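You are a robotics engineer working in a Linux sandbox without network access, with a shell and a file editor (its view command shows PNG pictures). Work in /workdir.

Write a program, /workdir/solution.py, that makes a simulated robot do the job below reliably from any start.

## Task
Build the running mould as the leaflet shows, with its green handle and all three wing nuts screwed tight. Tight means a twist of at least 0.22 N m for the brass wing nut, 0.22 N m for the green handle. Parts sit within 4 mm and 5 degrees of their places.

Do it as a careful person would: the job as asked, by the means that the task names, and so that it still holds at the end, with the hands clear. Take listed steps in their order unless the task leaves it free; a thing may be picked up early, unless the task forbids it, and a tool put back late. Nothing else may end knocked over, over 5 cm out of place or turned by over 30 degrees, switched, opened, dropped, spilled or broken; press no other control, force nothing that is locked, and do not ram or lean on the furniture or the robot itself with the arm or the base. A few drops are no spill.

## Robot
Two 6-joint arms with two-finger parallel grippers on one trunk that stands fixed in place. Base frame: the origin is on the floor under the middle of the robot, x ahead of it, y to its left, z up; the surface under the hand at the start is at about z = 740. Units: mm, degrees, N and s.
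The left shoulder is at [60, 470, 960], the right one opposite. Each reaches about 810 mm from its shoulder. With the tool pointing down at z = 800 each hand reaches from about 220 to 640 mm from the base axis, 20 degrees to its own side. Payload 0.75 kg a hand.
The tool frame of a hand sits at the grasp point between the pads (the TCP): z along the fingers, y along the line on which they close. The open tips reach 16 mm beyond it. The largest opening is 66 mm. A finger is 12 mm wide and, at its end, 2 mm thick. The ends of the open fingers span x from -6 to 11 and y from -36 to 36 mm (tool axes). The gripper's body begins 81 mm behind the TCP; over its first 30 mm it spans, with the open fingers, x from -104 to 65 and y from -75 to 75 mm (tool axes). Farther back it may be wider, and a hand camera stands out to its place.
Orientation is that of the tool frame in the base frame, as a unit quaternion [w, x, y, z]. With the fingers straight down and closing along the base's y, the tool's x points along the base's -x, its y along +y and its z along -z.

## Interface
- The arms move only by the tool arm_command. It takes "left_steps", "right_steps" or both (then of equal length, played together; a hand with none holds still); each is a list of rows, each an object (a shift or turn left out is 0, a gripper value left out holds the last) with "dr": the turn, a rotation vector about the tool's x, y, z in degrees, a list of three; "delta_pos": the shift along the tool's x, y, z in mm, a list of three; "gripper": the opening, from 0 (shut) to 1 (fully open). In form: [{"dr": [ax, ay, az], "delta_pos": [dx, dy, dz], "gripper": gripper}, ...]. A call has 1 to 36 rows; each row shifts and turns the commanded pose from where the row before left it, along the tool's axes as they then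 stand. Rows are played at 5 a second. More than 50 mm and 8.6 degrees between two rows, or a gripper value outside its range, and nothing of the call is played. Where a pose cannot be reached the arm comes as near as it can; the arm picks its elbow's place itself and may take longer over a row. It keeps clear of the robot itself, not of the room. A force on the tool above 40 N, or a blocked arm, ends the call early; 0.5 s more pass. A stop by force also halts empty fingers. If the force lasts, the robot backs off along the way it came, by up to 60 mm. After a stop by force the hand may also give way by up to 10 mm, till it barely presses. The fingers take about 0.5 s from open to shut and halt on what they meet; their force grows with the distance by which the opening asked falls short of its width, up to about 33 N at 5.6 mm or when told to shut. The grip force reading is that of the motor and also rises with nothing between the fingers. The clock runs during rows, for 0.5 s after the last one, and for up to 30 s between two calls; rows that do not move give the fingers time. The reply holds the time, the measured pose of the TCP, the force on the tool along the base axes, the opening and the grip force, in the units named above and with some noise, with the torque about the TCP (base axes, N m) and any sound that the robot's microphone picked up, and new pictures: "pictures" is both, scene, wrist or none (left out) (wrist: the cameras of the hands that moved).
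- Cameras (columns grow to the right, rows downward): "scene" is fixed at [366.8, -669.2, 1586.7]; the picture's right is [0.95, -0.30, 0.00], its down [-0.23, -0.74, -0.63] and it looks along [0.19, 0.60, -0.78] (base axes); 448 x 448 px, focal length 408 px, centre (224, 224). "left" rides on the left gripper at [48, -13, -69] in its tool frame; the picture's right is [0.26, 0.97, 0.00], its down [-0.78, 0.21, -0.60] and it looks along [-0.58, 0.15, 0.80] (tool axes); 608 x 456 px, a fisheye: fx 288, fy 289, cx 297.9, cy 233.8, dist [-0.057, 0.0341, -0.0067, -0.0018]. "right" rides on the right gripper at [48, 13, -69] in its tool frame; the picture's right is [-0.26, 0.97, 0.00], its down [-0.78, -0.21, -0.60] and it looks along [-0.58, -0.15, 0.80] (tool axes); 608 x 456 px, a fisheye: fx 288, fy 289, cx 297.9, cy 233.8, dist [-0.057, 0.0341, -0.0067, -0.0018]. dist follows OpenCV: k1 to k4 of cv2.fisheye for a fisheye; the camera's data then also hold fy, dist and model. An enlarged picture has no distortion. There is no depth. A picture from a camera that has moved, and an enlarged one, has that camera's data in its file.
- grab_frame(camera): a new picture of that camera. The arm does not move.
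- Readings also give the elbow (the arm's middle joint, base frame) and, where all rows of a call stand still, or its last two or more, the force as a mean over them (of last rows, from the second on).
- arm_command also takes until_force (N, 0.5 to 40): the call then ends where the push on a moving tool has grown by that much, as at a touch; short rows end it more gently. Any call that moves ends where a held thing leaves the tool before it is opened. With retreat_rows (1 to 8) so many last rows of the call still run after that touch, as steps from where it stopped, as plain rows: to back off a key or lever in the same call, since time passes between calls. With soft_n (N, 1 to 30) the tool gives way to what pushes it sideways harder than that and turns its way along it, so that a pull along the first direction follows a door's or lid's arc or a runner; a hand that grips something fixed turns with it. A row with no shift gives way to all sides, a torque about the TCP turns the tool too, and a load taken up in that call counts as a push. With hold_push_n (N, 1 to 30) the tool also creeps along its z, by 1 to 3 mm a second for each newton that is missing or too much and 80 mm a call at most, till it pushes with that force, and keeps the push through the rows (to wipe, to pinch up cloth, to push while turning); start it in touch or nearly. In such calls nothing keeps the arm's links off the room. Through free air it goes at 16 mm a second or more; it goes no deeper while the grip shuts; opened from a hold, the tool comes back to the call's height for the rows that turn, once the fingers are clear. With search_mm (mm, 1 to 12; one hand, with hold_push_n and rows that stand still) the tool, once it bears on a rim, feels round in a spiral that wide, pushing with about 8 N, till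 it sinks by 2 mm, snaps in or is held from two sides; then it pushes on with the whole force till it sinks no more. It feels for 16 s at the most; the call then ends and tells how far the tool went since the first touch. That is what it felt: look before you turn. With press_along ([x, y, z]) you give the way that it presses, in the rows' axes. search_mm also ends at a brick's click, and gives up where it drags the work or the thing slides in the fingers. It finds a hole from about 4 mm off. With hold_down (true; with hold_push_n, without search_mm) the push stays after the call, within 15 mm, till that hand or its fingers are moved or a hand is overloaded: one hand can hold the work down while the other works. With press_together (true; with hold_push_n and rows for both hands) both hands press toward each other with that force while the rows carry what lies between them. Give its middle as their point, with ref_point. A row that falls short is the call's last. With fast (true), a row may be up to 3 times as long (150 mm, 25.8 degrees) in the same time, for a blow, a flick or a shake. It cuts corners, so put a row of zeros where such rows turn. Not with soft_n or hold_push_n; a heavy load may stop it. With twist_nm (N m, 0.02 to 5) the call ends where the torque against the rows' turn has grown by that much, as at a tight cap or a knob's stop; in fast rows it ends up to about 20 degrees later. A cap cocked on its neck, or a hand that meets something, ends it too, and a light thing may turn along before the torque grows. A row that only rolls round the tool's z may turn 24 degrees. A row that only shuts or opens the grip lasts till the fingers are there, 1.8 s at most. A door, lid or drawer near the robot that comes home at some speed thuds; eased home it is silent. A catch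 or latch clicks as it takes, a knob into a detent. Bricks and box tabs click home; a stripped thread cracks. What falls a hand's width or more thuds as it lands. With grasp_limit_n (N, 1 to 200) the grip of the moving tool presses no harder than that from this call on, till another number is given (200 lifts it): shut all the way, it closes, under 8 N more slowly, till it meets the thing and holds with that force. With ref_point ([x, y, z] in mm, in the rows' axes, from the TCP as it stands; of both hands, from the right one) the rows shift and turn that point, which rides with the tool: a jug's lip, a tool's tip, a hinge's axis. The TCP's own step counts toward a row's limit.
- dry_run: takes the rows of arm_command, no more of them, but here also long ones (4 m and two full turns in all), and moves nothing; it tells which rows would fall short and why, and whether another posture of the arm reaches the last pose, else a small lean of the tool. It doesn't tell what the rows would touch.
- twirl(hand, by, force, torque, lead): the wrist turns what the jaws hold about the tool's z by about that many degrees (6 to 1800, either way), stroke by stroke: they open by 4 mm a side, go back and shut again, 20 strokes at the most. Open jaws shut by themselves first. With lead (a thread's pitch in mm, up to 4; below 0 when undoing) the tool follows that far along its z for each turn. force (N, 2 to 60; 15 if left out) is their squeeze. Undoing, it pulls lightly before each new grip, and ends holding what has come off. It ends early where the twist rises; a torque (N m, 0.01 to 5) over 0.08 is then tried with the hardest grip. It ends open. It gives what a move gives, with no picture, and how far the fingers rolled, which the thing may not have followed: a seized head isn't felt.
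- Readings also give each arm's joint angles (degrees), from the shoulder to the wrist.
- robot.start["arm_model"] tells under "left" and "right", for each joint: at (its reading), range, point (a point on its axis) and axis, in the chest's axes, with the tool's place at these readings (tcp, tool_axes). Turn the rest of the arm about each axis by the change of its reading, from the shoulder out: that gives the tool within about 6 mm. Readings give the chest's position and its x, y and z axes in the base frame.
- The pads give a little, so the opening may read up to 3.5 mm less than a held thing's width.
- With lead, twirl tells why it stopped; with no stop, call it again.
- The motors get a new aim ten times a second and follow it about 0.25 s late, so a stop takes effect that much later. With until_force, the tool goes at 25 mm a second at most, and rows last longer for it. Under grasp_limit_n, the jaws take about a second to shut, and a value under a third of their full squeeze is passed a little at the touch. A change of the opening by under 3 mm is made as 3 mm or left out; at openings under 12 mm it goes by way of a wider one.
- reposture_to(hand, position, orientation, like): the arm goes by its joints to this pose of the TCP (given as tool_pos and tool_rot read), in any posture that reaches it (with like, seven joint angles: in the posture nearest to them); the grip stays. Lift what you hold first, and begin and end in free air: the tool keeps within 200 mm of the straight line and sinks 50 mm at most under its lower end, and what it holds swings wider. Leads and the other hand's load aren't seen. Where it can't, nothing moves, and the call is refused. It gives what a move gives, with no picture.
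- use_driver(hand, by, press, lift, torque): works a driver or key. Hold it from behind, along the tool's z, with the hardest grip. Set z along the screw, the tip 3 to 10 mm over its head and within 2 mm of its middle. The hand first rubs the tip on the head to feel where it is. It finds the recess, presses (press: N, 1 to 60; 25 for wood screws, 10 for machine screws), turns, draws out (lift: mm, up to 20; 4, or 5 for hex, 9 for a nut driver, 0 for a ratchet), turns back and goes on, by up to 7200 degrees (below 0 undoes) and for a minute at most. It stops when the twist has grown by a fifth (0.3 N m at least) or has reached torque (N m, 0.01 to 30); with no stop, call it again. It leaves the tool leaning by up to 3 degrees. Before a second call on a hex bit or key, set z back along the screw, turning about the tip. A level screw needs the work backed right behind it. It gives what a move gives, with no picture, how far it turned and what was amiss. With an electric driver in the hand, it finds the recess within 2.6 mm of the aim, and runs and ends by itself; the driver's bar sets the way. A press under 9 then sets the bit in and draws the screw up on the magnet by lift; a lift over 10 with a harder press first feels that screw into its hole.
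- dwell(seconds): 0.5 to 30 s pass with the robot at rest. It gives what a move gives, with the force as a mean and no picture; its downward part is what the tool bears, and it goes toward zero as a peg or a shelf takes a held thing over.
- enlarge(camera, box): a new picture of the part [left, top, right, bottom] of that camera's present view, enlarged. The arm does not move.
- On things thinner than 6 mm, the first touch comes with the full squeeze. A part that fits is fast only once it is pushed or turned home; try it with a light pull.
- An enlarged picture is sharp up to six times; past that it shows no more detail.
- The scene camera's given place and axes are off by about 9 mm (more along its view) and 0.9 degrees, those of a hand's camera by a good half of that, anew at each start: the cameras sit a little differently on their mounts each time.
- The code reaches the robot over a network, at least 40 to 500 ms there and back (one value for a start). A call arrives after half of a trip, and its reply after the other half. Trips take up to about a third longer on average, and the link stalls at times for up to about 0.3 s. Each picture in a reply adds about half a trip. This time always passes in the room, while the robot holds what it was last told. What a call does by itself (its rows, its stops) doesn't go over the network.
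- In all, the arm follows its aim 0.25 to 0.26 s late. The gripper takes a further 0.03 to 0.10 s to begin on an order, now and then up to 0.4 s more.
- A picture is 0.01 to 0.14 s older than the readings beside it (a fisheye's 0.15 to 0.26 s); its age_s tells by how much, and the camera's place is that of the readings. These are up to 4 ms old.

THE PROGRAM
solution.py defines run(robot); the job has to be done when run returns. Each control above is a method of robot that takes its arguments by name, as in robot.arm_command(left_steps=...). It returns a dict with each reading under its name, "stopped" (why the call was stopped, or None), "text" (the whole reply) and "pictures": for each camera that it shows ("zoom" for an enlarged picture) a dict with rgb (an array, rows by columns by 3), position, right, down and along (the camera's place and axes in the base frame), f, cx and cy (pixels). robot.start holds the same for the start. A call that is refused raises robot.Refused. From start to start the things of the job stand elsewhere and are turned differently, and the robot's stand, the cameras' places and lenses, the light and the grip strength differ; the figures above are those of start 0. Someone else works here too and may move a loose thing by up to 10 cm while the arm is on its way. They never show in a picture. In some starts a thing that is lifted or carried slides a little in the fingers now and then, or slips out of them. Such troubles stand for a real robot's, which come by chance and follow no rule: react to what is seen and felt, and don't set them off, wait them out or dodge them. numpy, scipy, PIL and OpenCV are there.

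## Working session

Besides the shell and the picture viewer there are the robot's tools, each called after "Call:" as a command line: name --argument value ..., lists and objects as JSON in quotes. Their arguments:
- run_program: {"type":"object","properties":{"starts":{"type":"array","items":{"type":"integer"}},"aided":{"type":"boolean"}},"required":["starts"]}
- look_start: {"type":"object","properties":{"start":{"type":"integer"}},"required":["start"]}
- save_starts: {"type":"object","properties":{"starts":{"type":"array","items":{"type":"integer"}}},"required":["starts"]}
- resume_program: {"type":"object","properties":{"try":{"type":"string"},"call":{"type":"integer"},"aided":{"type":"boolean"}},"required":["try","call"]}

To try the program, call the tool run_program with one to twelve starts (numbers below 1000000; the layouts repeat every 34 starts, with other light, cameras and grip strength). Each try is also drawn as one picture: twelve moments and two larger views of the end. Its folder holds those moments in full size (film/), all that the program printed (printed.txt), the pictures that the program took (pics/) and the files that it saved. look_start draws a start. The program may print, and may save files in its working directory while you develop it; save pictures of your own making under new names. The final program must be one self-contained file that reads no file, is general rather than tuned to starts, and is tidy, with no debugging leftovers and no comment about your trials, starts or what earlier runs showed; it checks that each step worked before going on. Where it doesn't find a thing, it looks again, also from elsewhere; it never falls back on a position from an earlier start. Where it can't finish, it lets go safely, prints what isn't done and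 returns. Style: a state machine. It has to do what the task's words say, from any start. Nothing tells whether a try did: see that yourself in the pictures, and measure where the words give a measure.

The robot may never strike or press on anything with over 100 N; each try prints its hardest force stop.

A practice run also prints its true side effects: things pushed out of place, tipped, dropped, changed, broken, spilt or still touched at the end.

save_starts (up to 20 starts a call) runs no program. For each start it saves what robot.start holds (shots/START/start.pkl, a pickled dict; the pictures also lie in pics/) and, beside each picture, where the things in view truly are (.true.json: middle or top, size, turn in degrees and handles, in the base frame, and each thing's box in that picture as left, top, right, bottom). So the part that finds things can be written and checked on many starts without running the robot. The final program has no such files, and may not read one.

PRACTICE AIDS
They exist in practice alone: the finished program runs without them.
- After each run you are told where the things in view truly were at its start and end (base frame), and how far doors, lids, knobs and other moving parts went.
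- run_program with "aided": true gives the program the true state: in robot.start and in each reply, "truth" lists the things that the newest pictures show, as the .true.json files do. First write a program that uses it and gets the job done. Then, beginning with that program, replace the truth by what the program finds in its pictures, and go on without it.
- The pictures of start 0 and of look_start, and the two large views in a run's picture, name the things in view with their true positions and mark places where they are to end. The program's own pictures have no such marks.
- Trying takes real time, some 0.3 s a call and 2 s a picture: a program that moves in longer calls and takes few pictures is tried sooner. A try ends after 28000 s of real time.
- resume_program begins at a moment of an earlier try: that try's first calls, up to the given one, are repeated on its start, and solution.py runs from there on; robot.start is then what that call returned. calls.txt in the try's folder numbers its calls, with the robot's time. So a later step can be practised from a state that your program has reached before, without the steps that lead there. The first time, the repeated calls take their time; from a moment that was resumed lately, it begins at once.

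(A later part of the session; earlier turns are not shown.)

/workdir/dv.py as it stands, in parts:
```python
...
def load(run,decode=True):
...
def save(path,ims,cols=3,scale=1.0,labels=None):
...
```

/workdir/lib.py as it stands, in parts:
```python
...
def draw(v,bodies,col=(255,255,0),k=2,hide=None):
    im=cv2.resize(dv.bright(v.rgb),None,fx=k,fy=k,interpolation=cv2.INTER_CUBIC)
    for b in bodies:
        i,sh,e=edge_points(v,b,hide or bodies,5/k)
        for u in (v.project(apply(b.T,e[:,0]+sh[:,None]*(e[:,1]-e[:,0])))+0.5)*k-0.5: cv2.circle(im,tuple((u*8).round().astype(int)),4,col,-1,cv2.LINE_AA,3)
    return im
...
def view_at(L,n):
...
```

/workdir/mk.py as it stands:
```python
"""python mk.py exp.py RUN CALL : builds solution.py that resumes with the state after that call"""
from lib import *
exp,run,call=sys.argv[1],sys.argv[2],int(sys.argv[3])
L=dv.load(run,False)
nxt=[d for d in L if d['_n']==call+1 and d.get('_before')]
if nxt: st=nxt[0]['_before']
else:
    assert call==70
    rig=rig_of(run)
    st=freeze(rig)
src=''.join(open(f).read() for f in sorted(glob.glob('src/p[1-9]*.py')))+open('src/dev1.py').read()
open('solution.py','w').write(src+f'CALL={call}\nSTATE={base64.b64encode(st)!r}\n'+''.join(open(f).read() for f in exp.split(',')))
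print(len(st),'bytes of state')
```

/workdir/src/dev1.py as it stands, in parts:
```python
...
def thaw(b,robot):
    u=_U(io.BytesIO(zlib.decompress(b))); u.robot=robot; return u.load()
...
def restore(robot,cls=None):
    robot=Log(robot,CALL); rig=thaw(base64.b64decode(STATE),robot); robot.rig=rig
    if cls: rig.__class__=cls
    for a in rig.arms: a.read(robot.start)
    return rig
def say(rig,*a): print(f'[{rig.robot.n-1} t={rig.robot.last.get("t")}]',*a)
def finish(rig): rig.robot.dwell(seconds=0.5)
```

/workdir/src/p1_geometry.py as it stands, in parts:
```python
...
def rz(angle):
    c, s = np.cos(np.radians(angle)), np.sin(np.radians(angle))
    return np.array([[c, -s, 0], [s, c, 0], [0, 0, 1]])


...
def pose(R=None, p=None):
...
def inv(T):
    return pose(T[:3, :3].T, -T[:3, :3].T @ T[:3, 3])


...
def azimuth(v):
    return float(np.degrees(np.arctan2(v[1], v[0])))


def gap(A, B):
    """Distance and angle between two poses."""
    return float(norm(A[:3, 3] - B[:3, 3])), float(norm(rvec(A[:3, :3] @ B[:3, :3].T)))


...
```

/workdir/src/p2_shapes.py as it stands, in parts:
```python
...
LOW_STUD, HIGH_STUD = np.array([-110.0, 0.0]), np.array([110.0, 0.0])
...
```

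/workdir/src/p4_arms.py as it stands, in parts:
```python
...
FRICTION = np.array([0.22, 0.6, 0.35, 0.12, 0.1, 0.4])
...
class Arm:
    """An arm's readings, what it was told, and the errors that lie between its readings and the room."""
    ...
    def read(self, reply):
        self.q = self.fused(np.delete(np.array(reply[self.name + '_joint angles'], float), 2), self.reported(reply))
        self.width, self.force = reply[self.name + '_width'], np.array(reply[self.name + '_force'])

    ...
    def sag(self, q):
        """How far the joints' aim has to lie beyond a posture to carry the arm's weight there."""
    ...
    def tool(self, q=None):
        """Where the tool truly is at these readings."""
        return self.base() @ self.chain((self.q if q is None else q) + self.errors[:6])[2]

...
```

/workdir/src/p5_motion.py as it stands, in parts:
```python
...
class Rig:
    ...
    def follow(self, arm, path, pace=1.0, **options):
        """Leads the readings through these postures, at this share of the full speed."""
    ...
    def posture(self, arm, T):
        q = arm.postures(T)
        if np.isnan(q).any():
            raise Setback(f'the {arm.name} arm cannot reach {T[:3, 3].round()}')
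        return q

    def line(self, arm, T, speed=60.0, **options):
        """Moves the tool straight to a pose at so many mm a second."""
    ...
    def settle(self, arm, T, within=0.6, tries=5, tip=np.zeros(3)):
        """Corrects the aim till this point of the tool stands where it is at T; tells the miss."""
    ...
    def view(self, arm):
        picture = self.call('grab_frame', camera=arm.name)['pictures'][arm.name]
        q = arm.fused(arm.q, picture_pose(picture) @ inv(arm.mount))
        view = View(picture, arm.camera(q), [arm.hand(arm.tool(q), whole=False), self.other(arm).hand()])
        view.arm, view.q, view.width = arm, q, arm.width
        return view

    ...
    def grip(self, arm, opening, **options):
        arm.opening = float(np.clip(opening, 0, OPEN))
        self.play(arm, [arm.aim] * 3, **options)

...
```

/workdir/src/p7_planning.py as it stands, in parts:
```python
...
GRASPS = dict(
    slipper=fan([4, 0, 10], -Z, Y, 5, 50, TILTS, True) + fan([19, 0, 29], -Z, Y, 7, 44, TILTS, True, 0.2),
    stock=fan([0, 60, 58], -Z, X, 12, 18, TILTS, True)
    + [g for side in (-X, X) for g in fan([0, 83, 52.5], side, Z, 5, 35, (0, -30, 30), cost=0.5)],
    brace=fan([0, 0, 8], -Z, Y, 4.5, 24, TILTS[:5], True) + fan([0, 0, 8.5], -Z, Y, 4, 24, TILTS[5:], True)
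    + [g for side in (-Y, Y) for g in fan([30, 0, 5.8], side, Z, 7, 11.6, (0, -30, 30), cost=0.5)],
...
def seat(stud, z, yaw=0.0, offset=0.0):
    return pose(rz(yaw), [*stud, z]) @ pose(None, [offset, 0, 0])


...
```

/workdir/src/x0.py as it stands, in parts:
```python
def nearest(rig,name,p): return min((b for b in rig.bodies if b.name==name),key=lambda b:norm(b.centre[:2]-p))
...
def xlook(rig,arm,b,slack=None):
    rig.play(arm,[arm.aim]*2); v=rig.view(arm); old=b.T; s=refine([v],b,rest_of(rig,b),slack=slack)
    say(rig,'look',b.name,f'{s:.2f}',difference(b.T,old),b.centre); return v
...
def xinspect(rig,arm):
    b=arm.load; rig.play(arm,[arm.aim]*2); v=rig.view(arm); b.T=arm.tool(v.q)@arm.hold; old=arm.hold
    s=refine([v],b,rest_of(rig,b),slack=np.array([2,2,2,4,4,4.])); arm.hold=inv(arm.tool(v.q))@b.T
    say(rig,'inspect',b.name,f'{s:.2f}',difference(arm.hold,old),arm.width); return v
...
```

Call:
resume_program --try "010_start13" --call 70 --aided true

```text
start 13: the program ran to its end; ended at 243 s after 60 calls; force stops 0; side effects: horse nut2 is still touched; picture: runs/012_start13/film.png
truly, at the start (base frame, mm): mould slipper middle [434.0, -39.0, 791.0], turned 177.0 degrees; mould stock middle [534.0, 129.0, 791.0], turned -126.0 degrees; zinc template middle [626.0, 369.0, 744.0], turned -99.0 degrees; red brace middle [609.0, -95.0, 746.0], turned -93.0 degrees; red brace middle [515.0, -384.0, 746.0], turned 110.0 degrees; green handle middle [389.0, -276.0, 757.0], turned 180.0 degrees; brass wing nut middle [466.0, -225.0, 748.0], turned -99.0 degrees; brass wing nut middle [419.0, -116.0, 748.0], turned 147.0 degrees; brass wing nut middle [413.0, -498.0, 748.0], turned -149.0 degrees
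truly, at the end (base frame, mm): mould slipper middle [434.0, -39.0, 791.0], turned 177.0 degrees; mould stock middle [534.0, 129.0, 791.0], turned -126.0 degrees; zinc template middle [626.0, 369.0, 744.0], turned -99.0 degrees; red brace middle [609.0, -95.0, 746.0], turned -93.0 degrees; red brace middle [515.0, -384.0, 746.0], turned 110.0 degrees; brass wing nut middle [466.0, -225.0, 748.0], turned -99.0 degrees; brass wing nut middle [419.0, -116.0, 748.0], turned 147.0 degrees; brass wing nut middle [325.0, -32.0, 878.0], turned 57.0 degrees; template rest middle [552.0, 290.0, 781.0], turned -87.0 degrees
[70 t=143.5] rS(422,-503|t43) rD(460,-560|t45) rD(460,-560|t0) rG(324,-30|t0)
[76 t=None] look nut 0.80 [-0.32 -0.4   0.32 -3.87 -1.21 -0.28] [ 416.53 -494.87  747.42]
[77 t=156.9] near [ 1.31 -0.9   0.12  0.08 -0.16 -0.11]
[79 t=159.3] settled 0.6316297659148101 [-0.47 -0.02  0.2  -0.21  0.04  0.09] [ 0.16 -0.04  0.18 -0.15 -0.06  0.27]
[81 t=None] look nut 0.71 [-0.13 -0.   -0.69  0.33  0.28  0.05] [ 416.39 -494.87  746.8 ]
[82 t=163.0] down [-0.45  0.89 -0.32 -0.15 -0.37  0.26]
[84 t=165.4] settled 2.2423838890691328 [-2.02  0.04 -0.15  0.06  0.34  0.27]
[85 t=167.0] gripped 39.5 33.0 [-2.44 -0.39 -0.23  0.08  0.2   0.02] [-0.6  1.   3. ]
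[88 t=None] inspect nut 0.84 [ 1.   -0.38  0.76  1.86 -0.32 -0.62] 39.5
[89 t=None] rD(460,-560|t45) rD(460,-560|t0) rG(324,-30|t0)
[93 t=None] inspect nut 0.78 [-0.17 -0.    0.4  -0.27 -0.26  0.05] 39.5
[99 t=192.6] settled 0.8829139688599137 [-0.45 -0.11 -0.62 -0.    0.2  -0.06]
[100 t=194.6] down [ 1.57  0.24  1.    0.25 -0.43  0.1 ] [-4.3 -0.6  1.4]
[104 t=None] look nut 0.73 [ 2.07 -0.12 -0.4  -0.74  0.27  0.04] [ 462.11 -559.99  749.2 ]
[104 t=None] rS(462,-560|t1) rG(324,-30|t0)
[108 t=None] look nut 0.67 [ 0.15  1.39 -0.23  1.03 -0.66 -0.05] [ 462.15 -558.78  748.97]
[109 t=213.8] near [ 1.89 -1.59  0.33 -0.37 -0.4   0.12]
[114 t=219.8] settled 0.5799351927335317 [-0.2   0.28  0.31  0.08  0.2  -0.06] [-0.09 -0.06  0.05  0.1  -0.03 -0.12]
[116 t=None] look nut 0.64 [ 0.13 -0.01  0.03 -0.14 -0.3  -0.16] [ 462.23 -558.76  749.  ]
[117 t=223.4] down [-0.46  0.2   0.81  0.1   0.14 -0.19]
[119 t=225.8] settled 1.2203695214721029 [ 0.67  0.31 -0.8   0.1  -0.21  0.11]
[120 t=227.4] gripped 39.5 33.2 [ 0.34  0.46 -0.75  0.17 -0.11  0.09] [ 4.5 -1.6 -0.5]
[123 t=None] inspect nut 0.59 [ 0.18  0.26  0.45 -0.46  0.33  0.19] 39.5
[124 t=None] rG(324,-30|t1)
[127 t=None] look slipper 0.68 [-0.66  0.22  0.08  0.08 -0.09  0.06] [432.9  -34.9  791.48]
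[129 t=None] inspect nut 0.79 [ 0.13  0.04 -0.5   0.01 -0.26  0.01] 39.5
```

```bash
cd /workdir && cat > sv.py <<'E'
"""python sv.py RUN n1 n2 ... : draws the views of these calls with the state that followed"""
from lib import *
run=sys.argv[1]; L=dv.load(run); ims=[]; ns=[int(n) for n in sys.argv[2:] if n[0]!='-']; raw='-r' in sys.argv
for n in ns:
    v,rig=view_at(L,n)
    later=[d for d in L if d['_n']==n+1]
    if later: rig=thaw(later[0]['_before'],None)
    for a in rig.arms:
        if a.load: a.load.T=a.tool(v.q if a.name==v.arm.name else None)@a.hold
    im=draw(v,[] if raw else [b for b in rig.bodies if b.name!='leaflet'],k=2)
    if v.lens is not None and '-f' not in sys.argv: im=im[150:850,250:950]
    ims.append(cv2.resize(im,(700,int(700*im.shape[0]/im.shape[1])),interpolation=cv2.INTER_AREA))
dv.save('tmp/a.png',ims,2 if len(ims)<5 else 3,1.0 if len(ims)<5 else 0.72,ns)
E
grep -n enlarge runs/012_start13/calls.txt; python sv.py 012_start13 81 88 89 116 123 124
```

```text
89:89 170.9 s enlarge
124:124 231.2 s enlarge
```

View /workdir/tmp/a.png

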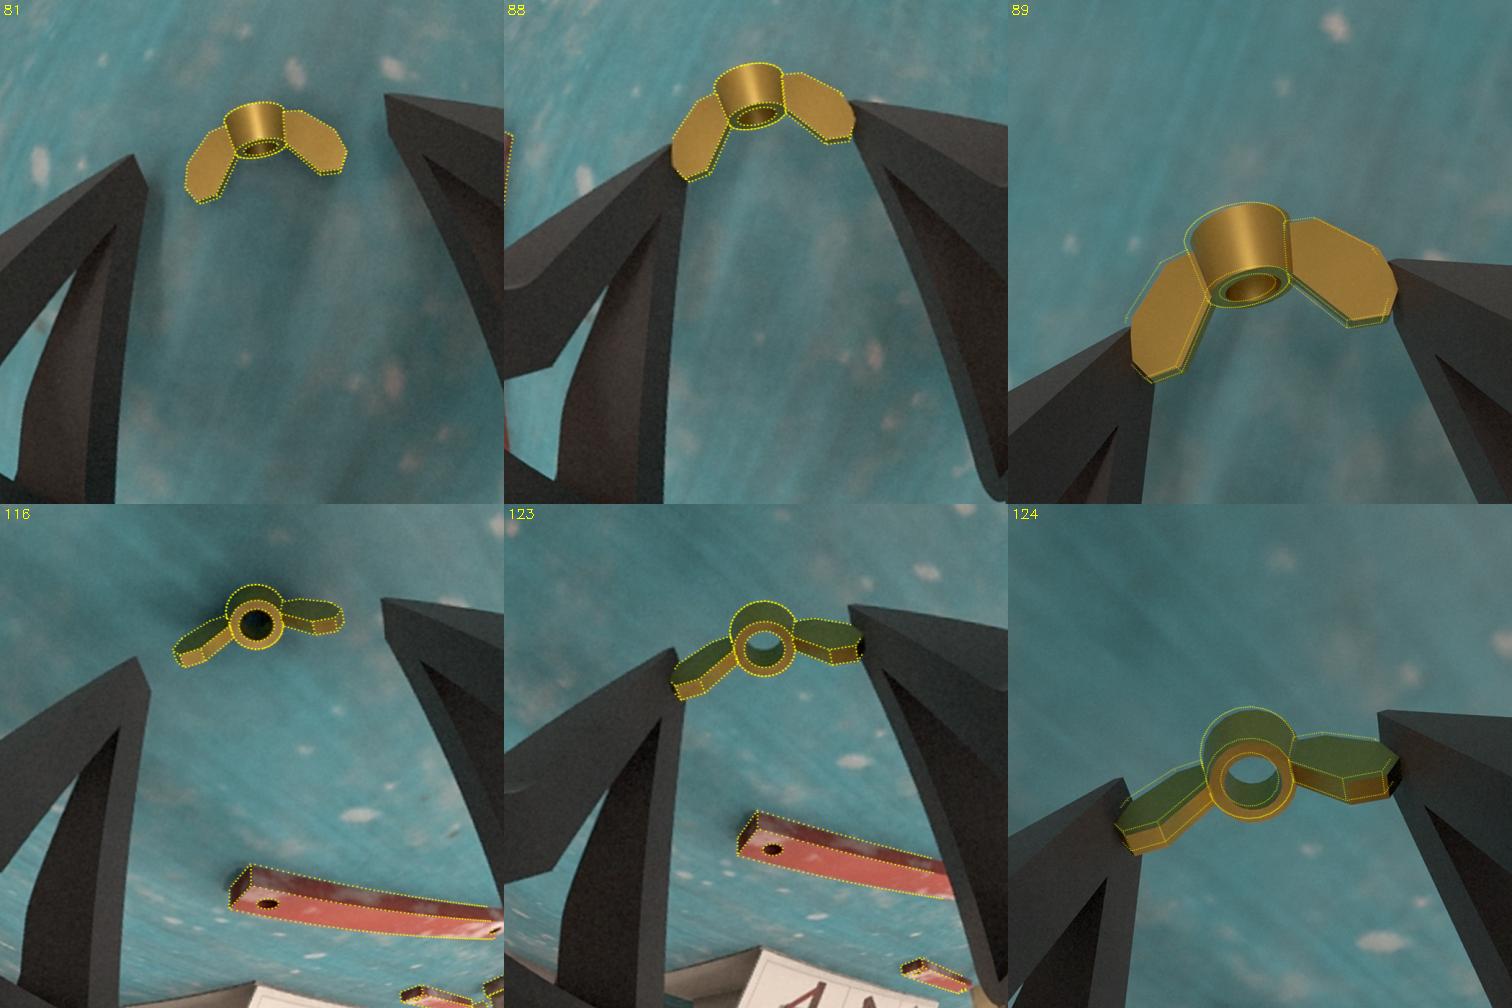

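```bash
cd /workdir && cat > jd.py <<'E'
from lib import *
run=sys.argv[1]; L=dv.load(run,False); a,b=int(sys.argv[2]),int(sys.argv[3]); last={}
for d,nx in zip(L,L[1:]):
    if not a<=d['_n']<=b or d['_name']=='grab_frame' or not nx.get('_before'): continue
    rig=thaw(nx['_before'],None)
    for arm in rig.arms:
        if arm.name+'_steps' in d['_kw'] or d['_kw'].get('hand')==arm.name:
            o=last.get(arm.name,(arm.q,arm.aim)); last[arm.name]=(arm.q,arm.aim)
            print(d['_n'],len(d['_kw'].get(arm.name+'_steps',[])),'daim',arm.aim-o[1],'dq',arm.q-o[0],'err/band',(arm.aim-arm.q-arm.sag(arm.q))/FRICTION,'F',arm.force)
E
python jd.py 012_start13 74 126
```

```text
74 27 daim [0. 0. 0. 0. 0. 0.] dq [0. 0. 0. 0. 0. 0.] err/band [ 3.84  0.7   0.48  1.17  0.7  -0.88] F [-0.5 -0.5  2.1]
75 2 daim [0. 0. 0. 0. 0. 0.] dq [ 0.01  0.01  0.02 -0.03 -0.   -0.02] err/band [ 3.78  0.68  0.43  1.39  0.7  -0.84] F [-0.4 -0.4  2.3]
77 4 daim [ 2.02  8.61 -1.99 -7.19  3.21 11.88] dq [ 2.38  8.5  -1.7  -7.11  3.05 11.22] err/band [ 2.15  0.95 -0.57  0.52  1.68  0.81] F [-3.1 -2.   3.6]
78 2 daim [ 0.2  -0.96  0.82  0.39  0.05 -0.86] dq [ 0.37 -0.   -0.    0.92  0.36 -0.91] err/band [ 1.39 -0.64  1.78 -3.95 -1.4   0.92] F [ 2.3  0.  -3.5]
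79 2 daim [-0.49  0.02  0.06 -0.54 -0.32  1.13] dq [-0.01 -0.01  0.22 -0.77 -0.11  0.83] err/band [-0.78 -0.59  1.31 -1.98 -3.47  1.69] F [ 2.2  0.9 -2.6]
80 2 daim [0. 0. 0. 0. 0. 0.] dq [-0.01 -0.01  0.01  0.    0.01 -0.  ] err/band [-0.76 -0.57  1.27 -1.98 -3.55  1.69] F [ 2.5  1.  -3.8]
82 6 daim [-0.2   3.66 -1.26 -1.98 -0.76  2.72] dq [-0.    2.92 -0.42 -2.67 -0.76  3.7 ] err/band [-1.66  0.69 -1.19  3.67 -3.59 -0.76] F [-2.1  0.1  3.2]
83 2 daim [-0.24 -1.32 -0.2   0.81 -0.15 -1.58] dq [-0.19 -0.29 -0.39  1.53 -0.07 -1.83] err/band [-1.87 -1.02 -0.62 -2.3  -4.35 -0.14] F [-1.2  0.7 -3.9]
84 2 daim [-0.04  1.26  0.76 -0.57 -0.05  1.14] dq [-0.06 -0.05  0.55 -0.87 -0.34  0.71] err/band [-1.81  1.15 -0.05  0.22 -1.43  0.95] F [1.9 1.1 1.1]
85 3 daim [0. 0. 0. 0. 0. 0.] dq [-0.01  0.03  0.05  0.01  0.07  0.31] err/band [-1.75  1.11 -0.18  0.16 -2.12  0.17] F [-0.6  1.   3. ]
86 5 daim [  0.3  -10.56   1.83   7.42   1.51 -11.18] dq [  0.04  -9.39   1.47   7.51   1.42 -10.78] err/band [-0.57 -0.93  1.05 -0.26 -0.9  -0.83] F [ 2.5  1.  -3.6]
87 2 daim [0. 0. 0. 0. 0. 0.] dq [ 0.   -0.1   0.04 -0.   -0.02 -0.1 ] err/band [-0.57 -0.76  0.93 -0.25 -0.67 -0.59] F [ 2.8  1.7 -4.5]
90 36 daim [-14.12  14.61 -35.28  30.54  26.13 140.88] dq [-13.98  13.9  -34.21  30.55  25.89 140.17] err/band [-1.21  0.99 -1.81  0.59  1.83  1.19] F [-3.3 -0.8  0.2]
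91 12 daim [-3.47  3.44 -8.65  7.61  6.57 35.1 ] dq [-3.47  3.47 -8.8   7.5   6.52 35.09] err/band [-1.24  1.04 -1.32  1.44  2.22  1.23] F [-4.7  0.3  1.6]
92 2 daim [0. 0. 0. 0. 0. 0.] dq [-0.03  0.04 -0.09  0.06  0.03 -0.  ] err/band [-1.1   0.97 -1.06  0.94  1.94  1.24] F [-4.2  0.1  1.7]
94 9 daim [ 0.1   4.99 -0.73 -0.44 -3.67  2.44] dq [-0.01  4.75 -0.59 -0.2  -3.34  2.53] err/band [-0.62  1.42 -1.55 -1.18 -1.47  1.01] F [-4.2 -0.8  2.4]
95 2 daim [ 0.01  0.28 -0.19 -0.09  0.37  0.14] dq [-0.    0.57 -0.58  0.04  0.27  0.23] err/band [-0.56  0.95 -0.42 -2.25 -0.44  0.79] F [-3.7 -1.   2.5]
96 2 daim [ 0.01 -1.29  0.84 -0.06 -0.21 -0.79] dq [-0.   -0.01  0.36 -0.29  0.06 -0.02] err/band [-0.49 -1.19  0.94 -0.36 -3.14 -1.13] F [ 6.4  0.5 -3.6]
97 2 daim [ 0.02 -0.08 -0.43  0.29 -0.06  0.13] dq [ 0.   -0.03  0.    0.18 -0.03 -0.1 ] err/band [-0.43 -1.28 -0.31  0.57 -3.37 -0.55] F [ 1.3 -0.6 -4.3]
98 2 daim [-0.02 -0.07 -0.01 -0.23 -0.03  0.65] dq [-0.   -0.04 -0.01 -0.   -0.01 -0.01] err/band [-0.51 -1.33 -0.33 -1.34 -3.59  1.11] F [ 0.6  0.5 -2.6]
99 2 daim [ 0.   -0.05  0.03 -0.01 -0.03  0.03] dq [-0.02  0.   -0.08  0.01  0.05  0.01] err/band [-0.4  -1.42 -0.02 -1.51 -4.33  1.16] F [ 0.5 -0.3 -2.2]
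100 6 daim [ 0.07  2.14 -0.49 -0.14 -0.59  0.47] dq [-0.01  0.44 -0.12 -0.07 -0.92  0.39] err/band [-0.02  1.43 -1.08 -2.1  -0.98  1.35] F [-4.3 -0.6  1.4]
101 3 daim [0. 0. 0. 0. 0. 0.] dq [ 0.01  0.03 -0.05  0.12  0.02 -0.02] err/band [-0.05  1.38 -0.93 -3.09 -1.21  1.39] F [0.  0.6 0.4]
102 5 daim [ 0.07 -7.48  1.63  1.13  4.   -3.95] dq [-0.04 -5.88  1.11  0.55  3.67 -3.15] err/band [ 0.44 -1.32  0.65  1.85  2.16 -0.61] F [ 4.9  0.4 -4.2]
103 2 daim [0. 0. 0. 0. 0. 0.] dq [ 0.01 -0.03  0.06 -0.03 -0.01 -0.01] err/band [ 0.38 -1.27  0.49  2.08  2.26 -0.58] F [ 5.7 -0.1 -3.4]
105 3 daim [0. 0. 0. 0. 0. 0.] dq [ 0.01 -0.02  0.08  0.03 -0.37  0.02] err/band [ 0.34 -1.24  0.26  1.83  5.93 -0.63] F [ 2.6 -0.2 -0.4]
106 34 daim [ -16.8   -12.56   14.22   35.83  -30.78 -212.21] dq [ -16.56  -13.95   14.29   35.94  -29.95 -212.65] err/band [-0.78  0.86  0.19 -1.08  0.3   0.46] F [-0.6  1.   1.9]
107 2 daim [0. 0. 0. 0. 0. 0.] dq [-0.01  0.01 -0.   -0.   -0.01 -0.  ] err/band [-0.74  0.85  0.2  -1.04  0.36  0.46] F [-1.6  0.8  2.6]
109 4 daim [-0.64  3.73  1.46  1.69 -5.26 -1.82] dq [-0.48  3.8   1.03  1.08 -5.27 -1.09] err/band [-1.44  0.77  1.35  3.98  0.5  -1.36] F [0.2 0.1 1.8]
110 2 daim [ 0.33 -0.91  0.11  0.32  0.49 -0.11] dq [ 0.01  0.03  0.19  0.73  0.51 -0.41] err/band [ 0.   -0.81  1.11  0.5   0.22 -0.63] F [ 3.8 -0.9 -1.7]
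111 2 daim [-0.04 -0.34 -0.66 -0.37 -0.26  0.91] dq [-0.03  0.02 -0.29 -0.31  0.01  0.42] err/band [-0.04 -1.4   0.04 -0.06 -2.45  0.59] F [-0.4  0.  -3.3]
112 2 daim [ 0.13 -0.03  0.74  0.05 -0.06 -0.86] dq [ 0.05 -0.24  0.38  0.01 -0.13 -0.2 ] err/band [ 0.3  -1.05  1.05  0.27 -1.77 -1.05] F [ 2.9 -0.9 -3.2]
113 2 daim [-0.2   1.27 -0.76 -0.04  0.04  0.76] dq [-0.   -0.01 -0.01 -0.01 -0.09  0.23] err/band [-0.63  1.07 -1.09  0.05 -0.4   0.28] F [-4.1  0.3  1.6]
114 2 daim [ 0.    0.07 -0.06  0.01  0.17 -0.81] dq [ 0.01  0.19 -0.27  0.01  0.39 -0.12] err/band [-0.64  0.86 -0.48  0.02 -2.6  -1.43] F [-4.8  0.9  1.7]
115 2 daim [0. 0. 0. 0. 0. 0.] dq [ 0.    0.   -0.01  0.   -0.    0.  ] err/band [-0.65  0.86 -0.45  0.01 -2.57 -1.43] F [-3.7  1.6  1.8]
117 6 daim [ 0.18  1.76  1.08 -0.15 -2.66  1.05] dq [ 0.01  1.63  0.49 -0.04 -2.5   0.31] err/band [ 0.11  1.07  1.2  -0.91 -4.17  0.42] F [0.5 0.2 2.5]
118 2 daim [-0.02  0.08 -0.24 -0.07 -0.22 -0.89] dq [ 0.    0.22 -0.01 -0.37 -0.52 -0.11] err/band [ 0.01  0.85  0.54  1.59 -1.22 -1.52] F [-0.8 -0.4  1.8]
119 2 daim [-0.01 -1.25  0.06  0.35  0.29  0.42] dq [ 0.   -0.01  0.04  0.51 -0.06 -0.29] err/band [-0.07 -1.21  0.6   0.3   2.35  0.26] F [ 4.3 -0.1 -2.2]
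120 3 daim [0. 0. 0. 0. 0. 0.] dq [-0.01 -0.   -0.01  0.06  0.12 -0.02] err/band [-0.03 -1.21  0.62 -0.18  1.11  0.31] F [ 4.5 -1.6 -0.5]
121 5 daim [-0.08 -5.78 -1.23  0.03  6.43 -0.02] dq [-0.03 -5.56 -1.14 -0.06  6.95  0.01] err/band [-0.26 -1.62  0.48  0.53 -4.18  0.23] F [-0.2 -0.4 -3.4]
122 2 daim [0. 0. 0. 0. 0. 0.] dq [-0.   -0.01 -0.06 -0.   -0.01 -0.  ] err/band [-0.25 -1.6   0.65  0.55 -4.06  0.23] F [ 0.4  0.7 -3.2]
125 28 daim [ 71.7   10.56 -34.94  -0.71  25.84 -15.71] dq [ 71.58   9.47 -34.93  -0.66  25.62 -15.69] err/band [ 0.29  0.67  0.93  0.04 -2.02  0.18] F [-1.8 -3.8 -0.1]
126 2 daim [0. 0. 0. 0. 0. 0.] dq [ 0.    0.   -0.01  0.   -0.    0.  ] err/band [ 0.27  0.67  0.95  0.03 -1.97  0.18] F [-1.3 -3.2  0.3]
```

```bash
cd /workdir && cat src/e5.py; echo ------; cat src/e6.py; echo -----; head -c 3500 runs/007_start0/printed.txt; echo; echo ----; head -c 2500 runs/008_start0/printed.txt
```

```text
BAND=np.array([0.2,0.62,0.45,0.1,0.08,0.35])
def sag(h,q): return grav(h,q)*[0,-0.16,-0.13,-0.5,-0.5,0]+[0,0.2,0,0,0,0]
def run(robot):
    np.set_printoptions(precision=2,suppress=True,linewidth=160)
    robot=Log(robot); r=robot.start; rng=np.random.default_rng(1)
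    park=np.array([-30,-35,120,0,90,0.])
    for h in SIDE: repost(robot,h,fk(h,park),park)
    h='right'; sc=r['pictures']['scene']; P=np.array([400,-250,1000.]); d=unit(P-sc['position'])
    for name,R in [('y',lambda a,b:np.c_[np.cross(d,b),d,b]),('x',lambda a,b:np.c_[d,np.cross(b,d),b]),('-x',lambda a,b:np.c_[-d,np.cross(b,-d),b])]:
        for b in (unit(np.cross(d,np.cross([0,0,-1.],d))),unit(np.cross(d,[0,0,1.])),unit(np.cross(d,[1.,0,0]))):
            T=pose(R(0,b),P); r=repost(robot,h,T,park)
            if r is None: continue
            for g in (1,0.3):
                r=robot.arm_command(right_steps=[{'gripper':g}]*3)
                for off,s in ((-70,75),(-20,38)):
                    c=(apply(T,[0,0,off])-sc['position'])@campose(sc)[:3,:3]; u=np.clip(sc['f']*c[:2]/c[2]+224,s,447-s)
                    robot.enlarge(camera='scene',box=[int(u[0]-s),int(u[1]-s),int(u[0]+s),int(u[1]+s)]); print(name,g,robot.n-1)
            break
    out=[]
    for P,yaw in (([400,-150,900],20),([330,-50,900],-80)):
        T=pose(rz(yaw)@DOWN,P); q0=ik(h,T)[0]; r=repost(robot,h,T,q0); aim=T
        for k in range(45):
            q=joints(r,h); s=[0.5,1.5,4][k%3]
            qd=ik(h,tool(r,h)@pose(None,rng.normal(size=3)*s))[0] if k%9 else q0
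            e=qd-q; qc=qd+sag(h,qd)+BAND*np.clip(e/0.03,-1,1); new=fk(h,qc); D=inv(aim)@new; aim=new
            r=robot.arm_command(right_steps=[{'delta_pos':D[:3,3].tolist(),'dr':rvec(D[:3,:3]).tolist()},{}]); q1=joints(r,h); T1=tool(r,h)
            r=robot.dwell(seconds=1.0); 
            out.append((q,qd,qc,q1,joints(r,h),T1,tool(r,h),r['right_mean force']))
        r=robot.dwell(seconds=10.0); print(joints(r,h)-out[-1][4])
    pickle.dump(out,open('fine.pkl','wb'))
------
def run(robot):
    robot=Log(robot); r=robot.start
    park=np.array([-30,-35,120,0,90,0.])
    for h in SIDE: repost(robot,h,fk(h,park),park)
    h='right'; out=[]
    T=pose(rz(20)@DOWN,[400,-150,900]); q0=ik(h,T)[0]; r=repost(robot,h,T,q0); aim=T
    for j in range(6):
        qc=q0.copy()
        for s in [1]*16+[-1]*32+[1]*16:
            qc[j]+=s*0.12; new=fk(h,qc); D=inv(aim)@new; aim=new
            r=robot.arm_command(right_steps=[{'delta_pos':D[:3,3].tolist(),'dr':rvec(D[:3,:3]).tolist()}])
            out.append((j,qc.copy(),joints(r,h),tool(r,h),r['right_force'],r['t']))
    pickle.dump(out,open('fine.pkl','wb'))
-----
y 1 5
y 1 6
y 0.3 8
y 0.3 9
x 1 12
x 1 13
x 0.3 15
x 0.3 16
-x 1 19
-x 1 20
-x 0.3 22
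-x 0.3 23
[ 0.  -0.2  0.2  0.  -0.1 -0.1]
[ 0.1 -0.2 -0.3  0.1  0.   0. ]

----
```

```bash
cd /workdir && ls runs/008_start0 runs/007_start0; cat > t1.py <<'E'
from lib import *
O=pickle.load(open('runs/008_start0/fine.pkl','rb'))
L=dv.load('008_start0',False); arm=Arm('right',L[0]); Q=[]
for d in L[3+1:]:
    arm.read(d); Q.append(arm.q)
Q=np.array(Q[-len(O):]); C=np.array([o[1] for o in O]); print(C[0]); E=C-Q
for j in (0,4):
    print('joint',j)
    for i in range(64*j,64*j+36): print(np.round(C[i,j]-C[0,j],2),Q[i]-Q[64*j])
E
python t1.py
```

```text
runs/007_start0:
calls.txt
film
film.png
fine.pkl
log.pkl
pics
printed.txt
solution.py

runs/008_start0:
calls.txt
film
film.png
fine.pkl
log.pkl
pics
printed.txt
solution.py
[43.38 26.08 84.12  0.   69.8  23.26]
joint 0
0.0 [0. 0. 0. 0. 0. 0.]
0.12 [-0.02  0.22 -0.38  0.02  0.34  0.04]
0.24 [ 0.03  0.2  -0.38  0.02  0.32  0.06]
0.36 [ 0.19  0.21 -0.38  0.02  0.32  0.18]
0.48 [ 0.21  0.23 -0.4   0.24  0.1   0.11]
0.6 [ 0.28  0.23 -0.4   0.24  0.04  0.13]
0.72 [ 0.38  0.24 -0.39  0.24  0.04  0.12]
0.84 [ 0.48  0.24 -0.4   0.24  0.1   0.12]
0.96 [ 0.58  0.23 -0.37  0.24  0.11  0.12]
1.08 [ 0.98  0.25 -0.38 -0.05  0.11  0.13]
1.2 [ 0.99  0.25 -0.39 -0.02  0.19  0.13]
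1.32 [ 1.16  0.22 -0.38 -0.02  0.15  0.15]
1.44 [ 1.28  0.24 -0.39  0.01  0.29  0.15]
1.56 [ 1.43  0.32 -0.47 -0.01  0.32  0.12]
1.68 [ 1.57  0.31 -0.49 -0.    0.32  0.12]
1.8 [ 1.74  0.3  -0.47  0.01  0.33  0.25]
1.68 [ 1.75  0.3  -0.48  0.01  0.32  0.26]
1.56 [ 1.75  0.3  -0.48  0.01  0.32  0.26]
1.44 [ 1.76  0.3  -0.48  0.01  0.32  0.26]
1.32 [ 1.76  0.31 -0.48  0.01  0.31  0.26]
1.2 [ 1.7   0.33 -0.53  0.01  0.34  0.23]
1.08 [ 1.45  0.35 -0.57  0.19  0.    0.15]
0.96 [ 1.31  0.31 -0.49  0.2  -0.08  0.14]
0.84 [ 1.24  0.32 -0.48  0.19 -0.08  0.16]
0.72 [ 1.17  0.35 -0.47  0.19 -0.1   0.13]
0.6 [ 0.93  0.35 -0.49  0.22 -0.07  0.12]
0.48 [ 0.86  0.37 -0.48  0.2  -0.08  0.1 ]
0.36 [ 0.74  0.38 -0.48  0.21 -0.09  0.09]
0.24 [ 0.65  0.36 -0.45  0.2  -0.07  0.11]
0.12 [ 0.51  0.36 -0.45  0.24  0.03  0.03]
0.0 [ 0.48  0.35 -0.44  0.25  0.03 -0.04]
-0.12 [ 0.27  0.41 -0.51  0.18  0.29  0.03]
-0.24 [ 0.11  0.4  -0.51  0.22  0.28  0.01]
-0.36 [ 0.11  0.37 -0.47 -0.07  0.21  0.06]
-0.48 [ 0.09  0.39 -0.48 -0.14  0.22  0.12]
-0.6 [ 0.    0.41 -0.52 -0.13  0.2   0.13]
joint 4
0.12 [0. 0. 0. 0. 0. 0.]
0.24 [-0.01 -0.03 -0.01  0.46  0.47  0.02]
0.36 [-0.02 -0.03 -0.01  0.48  0.47 -0.04]
0.48 [-0.02 -0.03 -0.02  0.48  0.46 -0.04]
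0.6 [-0.02 -0.03 -0.01  0.48  0.47 -0.04]
0.72 [-0.02 -0.02  0.    0.46  0.52 -0.04]
0.84 [-0.02 -0.02  0.02  0.46  0.52 -0.04]
0.96 [-0.02 -0.03  0.17  0.45  0.51 -0.04]
1.08 [-0.03 -0.03  0.15  0.46  0.85 -0.04]
1.2 [-0.03 -0.03  0.15  0.46  0.85 -0.04]
1.32 [-0.03 -0.04  0.17  0.45  1.27 -0.04]
1.44 [-0.03 -0.04  0.17  0.45  1.27 -0.04]
1.56 [-0.01 -0.04  0.18  0.43  1.58 -0.03]
1.68 [-0.01 -0.03  0.16  0.42  1.75 -0.03]
1.8 [-0.01 -0.04  0.16  0.42  1.75 -0.03]
1.92 [-0.03 -0.05  0.17  0.47  2.18 -0.06]
1.8 [-0.03 -0.07  0.16  0.42  2.06 -0.05]
1.68 [-0.03 -0.06  0.16  0.42  2.06 -0.05]
1.56 [-0.03 -0.05  0.1   0.42  2.09 -0.05]
1.44 [-0.04 -0.05  0.1   0.37  1.9  -0.05]
1.32 [-0.06 -0.05  0.07  0.38  1.78 -0.05]
1.2 [-0.05 -0.05  0.06  0.36  1.74 -0.04]
1.08 [-0.03 -0.04  0.07  0.36  1.05 -0.03]
0.96 [-0.03 -0.05  0.09  0.36  0.99 -0.03]
0.84 [-0.03 -0.05  0.09  0.36  0.99 -0.03]
0.72 [-0.02 -0.06  0.08  0.36  1.   -0.03]
0.6 [-0.02 -0.06  0.08  0.36  1.   -0.03]
0.48 [-0.04 -0.05  0.06  0.34  0.77 -0.03]
0.36 [-0.04 -0.03 -0.    0.35  0.79 -0.03]
0.24 [-0.03 -0.05 -0.    0.27  0.41 -0.07]
0.12 [-0.04 -0.05 -0.01  0.51  0.2  -0.06]
0.0 [-0.04 -0.04 -0.    0.51  0.19 -0.06]
-0.12 [-0.05 -0.04 -0.01  0.53  0.29 -0.06]
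-0.24 [-0.04 -0.03  0.    0.47  0.   -0.05]
-0.36 [-0.04 -0.04 -0.    0.47  0.01 -0.05]
-0.48 [-0.02 -0.05 -0.01  0.42 -0.41 -0.03]
```

```bash
cd /workdir && cat > src/x1.py <<'E'
def run(robot):
    rig=restore(robot); L,R=rig.arms; S=nearest(rig,'slipper',[0,0]); arm=R; nut=arm.load
    top=S.T@seat(HIGH_STUD,102.8)
    def where(tag):
        P=inv(top)@arm.tool()@arm.hold; say(rig,tag,P[:3,3],'tilt',P[:2,2]*57.3,'yaw',round(azimuth(P[:3,0]),1),'F',arm.force,'M',rig.robot.last[arm.name+'_wrist_torque'],'w',arm.width,'q6',round(arm.q[5]))
    q=arm.q.copy(); q[5]=-160; rig.follow(arm,[q],0.7); where('unwound')
    P=inv(top)@arm.tool()@arm.hold; yaw=azimuth(P[:3,0])
    def at(z,a=0): return top@pose(rz(yaw-a),[0,0,z])@inv(arm.hold)
    rig.line(arm,at(4)); rig.settle(arm,at(4)); where('above'); xlook(rig,arm,S); xinspect(rig,arm); top=S.T@seat(HIGH_STUD,102.8)
    rig.settle(arm,at(2),0.4,8); where('above')
    for z in (0,-2,-4,-6):
        rig.follow(arm,[rig.posture(arm,at(z))],0.1); where(f'cmd {z}')
    rig.view(arm)
    for a in range(40,321,40):
        rig.follow(arm,[rig.posture(arm,at(-6,a))],1); where(f'turn {a}')
    rig.view(arm); xinspect(rig,arm)
    finish(rig)
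E
python mk.py src/x0.py,src/x1.py 012_start13 129
```

```text
4346 bytes of state
```

Call:
resume_program --try "012_start13" --call 129 --aided true

```text
start 13: the program ran to its end; ended at 292 s after 33 calls; force stops 0; side effects: horse nut2 is still touched; picture: runs/013_start13/film.png
truly, at the start (base frame, mm): mould slipper middle [434.0, -39.0, 791.0], turned 177.0 degrees; mould stock middle [534.0, 129.0, 791.0], turned -126.0 degrees; zinc template middle [626.0, 369.0, 744.0], turned -99.0 degrees; red brace middle [609.0, -95.0, 746.0], turned -93.0 degrees; red brace middle [515.0, -384.0, 746.0], turned 110.0 degrees; green handle middle [389.0, -276.0, 757.0], turned 180.0 degrees; brass wing nut middle [466.0, -225.0, 748.0], turned -99.0 degrees; brass wing nut middle [419.0, -116.0, 748.0], turned 147.0 degrees; brass wing nut middle [413.0, -498.0, 748.0], turned -149.0 degrees
truly, at the end (base frame, mm): mould slipper middle [433.0, -40.0, 791.0], turned 177.0 degrees; mould stock middle [534.0, 129.0, 791.0], turned -126.0 degrees; zinc template middle [626.0, 369.0, 744.0], turned -99.0 degrees; red brace middle [609.0, -95.0, 746.0], turned -93.0 degrees; red brace middle [515.0, -384.0, 746.0], turned 110.0 degrees; brass wing nut middle [419.0, -116.0, 748.0], turned 147.0 degrees; brass wing nut middle [323.0, -35.0, 850.0], turned 166.0 degrees; template rest middle [552.0, 290.0, 781.0], turned -87.0 degrees; leaflet middle [762.0, -159.0, 873.0], turned -93.0 degrees
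[130 t=245.3] unwound [-1.1  -5.48 25.31] tilt [-0.11  0.33] yaw -50.8 F [-2.3 -4.4 -1.2] M [0.09, -0.05, -0.07] w 39.4 q6 -160
[133 t=249.2] above [ 0.02 -0.15  3.8 ] tilt [-0.    0.15] yaw -50.8 F [-3.8 -5.4 -0.3] M [0.04, -0.03, 0.03] w 39.4 q6 -160
[135 t=None] look slipper 0.69 [ 0.41 -0.65  0.05 -0.01  0.03 -0.11] [433.34 -35.53 791.53]
[137 t=None] inspect nut 0.78 [-0.02 -0.    0.14  0.1   0.19  0.09] 39.4
[145 t=262.0] above [-0.05  0.85  2.61] tilt [-0.04 -0.16] yaw -50.9 F [-0.1 -0.6 -2. ] M [0.09, 0.01, 0.05] w 39.4 q6 -160
[146 t=263.2] cmd 0 [-0.58 -0.23  1.02] tilt [0.06 0.04] yaw -50.8 F [-0.4 -0.3  1.8] M [-0.06, 0.03, -0.07] w 39.4 q6 -160
[147 t=264.5] cmd -2 [-0.95 -0.86 -1.23] tilt [0.23 0.36] yaw -50.8 F [0.4 1.2 5.2] M [0.02, 0.05, -0.04] w 39.4 q6 -160
[148 t=265.6] cmd -4 [-1.02 -0.92 -1.22] tilt [0.23 0.37] yaw -50.8 F [1.7 2.3 7.5] M [-0.01, 0.11, -0.03] w 39.4 q6 -160
[149 t=267.4] cmd -6 [-0.91 -1.86 -1.13] tilt [0.28 0.63] yaw -50.8 F [ 0.9  2.1 10.6] M [-0.03, 0.03, 0.04] w 39.2 q6 -160
[151 t=270.4] turn 40 [-0.81 -2.4  -1.5 ] tilt [0.35 0.64] yaw -90.6 F [-3.5 -6.3  2.3] M [0.11, -0.11, 0.08] w 39.2 q6 -120
[152 t=273.0] turn 80 [-0.89 -1.98 -1.55] tilt [0.36 0.34] yaw -130.7 F [-0.1 -1.8  2.9] M [-0.04, -0.02, 0.09] w 39.2 q6 -80
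[153 t=275.6] turn 120 [-1.24 -0.25 -1.93] tilt [0.45 0.12] yaw -170.7 F [-4.7 -5.6  2.9] M [0.06, -0.09, 0.11] w 39.0 q6 -40
[154 t=278.3] turn 160 [-0.52 -0.56 -2.81] tilt [0.06 0.22] yaw 149.5 F [-3.2 -5.6  0. ] M [0.03, -0.12, 0.1] w 38.9 q6 0
[155 t=280.9] turn 200 [-0.46 -0.3  -4.15] tilt [0.21 0.12] yaw 109.1 F [-1.7 -1.8  2. ] M [0.17, -0.01, 0.08] w 38.5 q6 40
[156 t=283.5] turn 240 [-0.4   0.71 -4.27] tilt [-0.02  0.04] yaw 69.0 F [ 3.8  5.8 -0.5] M [0.04, -0.01, 0.07] w 38.4 q6 80
[157 t=286.1] turn 280 [-0.4   0.33 -4.75] tilt [0.17 0.2 ] yaw 29.3 F [3.7 6.3 0.4] M [-0.13, 0.08, 0.1] w 38.4 q6 119
[158 t=288.7] turn 320 [-0.2   1.26 -4.79] tilt [0.04 0.11] yaw -11.0 F [ 0.4 -0.3 -4.9] M [0.1, 0.03, 0.08] w 38.3 q6 160
[161 t=None] inspect nut 0.67 [-0.3  -0.13 -2.47  0.   -0.09 -0.6 ] 38.3
```

```bash
cd /workdir && cat > src/x1.py <<'E'
def run(robot):
    rig=restore(robot); L,R=rig.arms; S=nearest(rig,'slipper',[0,0]); arm=R; nut=arm.load
    top=S.T@seat(HIGH_STUD,102.8)
    def where(tag):
        P=inv(top)@arm.tool()@arm.hold; say(rig,tag,P[:3,3],'tilt',P[:2,2]*57.3,'yaw',round(azimuth(P[:3,0]),1),'F',arm.force,'M',rig.robot.last[arm.name+'_wrist_torque'],'w',arm.width,'q6',round(arm.q[5]))
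    nut.T=arm.tool()@arm.hold; rig.grip(arm,58); arm.load=None
    arm.hold=inv(min(GRASPS['nut'][:2],key=lambda g:gap(g.T,inv(arm.hold))[1]).T)
    T=nut.T@pose(rz(180))@inv(arm.hold); q=rig.posture(arm,T); rig.follow(arm,[q]); rig.settle(arm,T); where('back')
    xlook(rig,arm,nut,np.array([2,2,2,4,4,8.])); say(rig,(inv(top)@nut.T)[:3,3])
    for k in range(3):
        r=rig.call('twirl',hand='right',by=1800,force=30,torque=0.3,lead=1.25); print(r['text'][:900]); where('twirl')
        v=rig.view(arm)
    finish(rig)
E
python mk.py src/x0.py,src/x1.py 013_start13 161
```

```text
4353 bytes of state
```

Call:
resume_program --try "013_start13" --call 161 --aided true

```text
start 13: the program ran to its end; ended at 491 s after 16 calls; force stops 0; side effects: none; picture: runs/014_start13/film.png
truly, at the start (base frame, mm): mould slipper middle [434.0, -39.0, 791.0], turned 177.0 degrees; mould stock middle [534.0, 129.0, 791.0], turned -126.0 degrees; zinc template middle [626.0, 369.0, 744.0], turned -99.0 degrees; red brace middle [609.0, -95.0, 746.0], turned -93.0 degrees; red brace middle [515.0, -384.0, 746.0], turned 110.0 degrees; green handle middle [389.0, -276.0, 757.0], turned 180.0 degrees; brass wing nut middle [466.0, -225.0, 748.0], turned -99.0 degrees; brass wing nut middle [419.0, -116.0, 748.0], turned 147.0 degrees; brass wing nut middle [413.0, -498.0, 748.0], turned -149.0 degrees
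truly, at the end (base frame, mm): mould slipper middle [384.0, -116.0, 791.0], turned 122.0 degrees; mould stock middle [534.0, 129.0, 791.0], turned -126.0 degrees; zinc template middle [626.0, 369.0, 744.0], turned -99.0 degrees; red brace middle [609.0, -95.0, 746.0], turned -93.0 degrees; red brace middle [515.0, -384.0, 746.0], turned 110.0 degrees; green handle middle [389.0, -276.0, 757.0], turned 180.0 degrees; brass wing nut middle [366.0, -157.0, 747.0], turned 123.0 degrees; brass wing nut middle [326.0, -23.0, 850.0], turned -112.0 degrees; template rest middle [552.0, 290.0, 781.0], turned -87.0 degrees
.0, 120.3, -0.5, 90.4, 0.0]
left_elbow: [-50.0, 407.1, 1238.9]
right_tool_pos: [325.5, -33.9, 850.1]
right_tool_rot: [-0.004, 0.064, 0.998, -0.009]
right_force: [-2.3, -5.2, -0.3]
right_mean force: [-3.01, -5.42, -0.19]
right_wrist_torque: [0.11, -0.05, 0.01]
right_width: 13.9
right_grip_force: 33.3
right_joint angles: [58.7, 38.6, 0.0, 72.2, 0.0, 70.1, 65.9]
right_elbow: [182.0, -270.1, 1157.2]
chest position: [-0.1, 0.0, 960.1]
chest axes: [[1.0, 0.0, 0.0], [0.0, 1.0, 0.0], [0.0, 0.0, 1.0]]
fingers rolled: 171.0
strokes: 3
stopped: the grip shut on nothing
[171 t=362.8] twirl [  3.14  -3.41 -13.99] tilt [-0.05 -0.33] yaw 83.6 F [-2.3 -5.2 -0.3] M [0.11, -0.05, 0.01] w 13.9 q6 66
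t: 400.6
left_tool_pos: [223.6, 565.7, 1067.5]
left_tool_rot: [0.041, -0.257, 0.965, 0.016]
left_force: [-0.1, -0.3, -0.2]
left_wrist_torque: [0.01, -0.01, 0.0]
left_width: 66.0
left_grip_force: 0.1
left_joint angles: [-29.8, -35.6, 0.0, 120.3, -0.5, 90.4, 0.0]
left_elbow: [-50.0, 407.1, 1238.9]
right_tool_pos: [323.4, -32.6, 850.7]
right_tool_rot: [-0.005, 0.851, 0.525, -0.014]
right_force: [-2.3, -2.8, -1.2]
right_wrist_torque: [0.0, -0.2, 0.19]
right_width: 13.2
right_grip_force: 33.1
right_joint angles: [58.5, 38.7, 0.0, 72.1, 1.3, 70.4, 174.6]
right_elbow: [182.0, -270.1, 1157.2]
chest position: [-0.1, 0.0, 960.1]
chest axes: [[1.0, 0.0, 0.0], [0.0, 1.0, 0.0], [0.0, 0.0, 1.0]]
fingers rolled: 93.0
strokes: 5
stopped: the arm has no room for the strokes
[173 t=400.6] twirl [  1.49  -7.1  -13.45] tilt [-1.2   0.16] yaw -25.8 F [-2.3 -2.8 -1.2] M [0.0, -0.2, 0.19] w 13.2 q6 175
t: 488.9
left_tool_pos: [223.6, 565.7, 1067.5]
left_tool_rot: [0.041, -0.257, 0.965, 0.016]
left_force: [-0.4, 0.1, 0.6]
left_mean force: [-0.07, -0.13, 0.22]
left_wrist_torque: [0.0, -0.01, 0.01]
left_width: 66.0
left_grip_force: 0.2
left_joint angles: [-29.8, -35.6, 0.0, 120.3, -0.5, 90.4, 0.0]
left_elbow: [-50.0, 407.1, 1238.9]
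right_tool_pos: [323.2, -26.5, 838.5]
right_tool_rot: [-0.01, 0.695, 0.719, -0.009]
right_force: [-1.8, -3.0, 0.8]
right_mean force: [-1.83, -1.81, 1.6]
right_wrist_torque: [0.09, 0.0, 0.05]
right_width: 66.0
right_grip_force: 0.0
right_joint angles: [58.8, 40.5, 0.0, 71.3, 1.5, 69.0, 146.2]
right_elbow: [183.9, -265.1, 1150.0]
chest position: [-0.1, 0.0, 960.1]
chest axes: [[1.0, 0.0, 0.0], [0.0, 1.0, 0.0], [0.0, 0.0, 1.0]]
fingers rolled: 17.0
strokes: 4
[175 t=488.9] twirl [  3.44 -13.88 -25.64] tilt [-1.17  0.55] yaw 2.9 F [-1.8 -3.   0.8] M [0.09, 0.0, 0.05] w 66.0 q6 146
```

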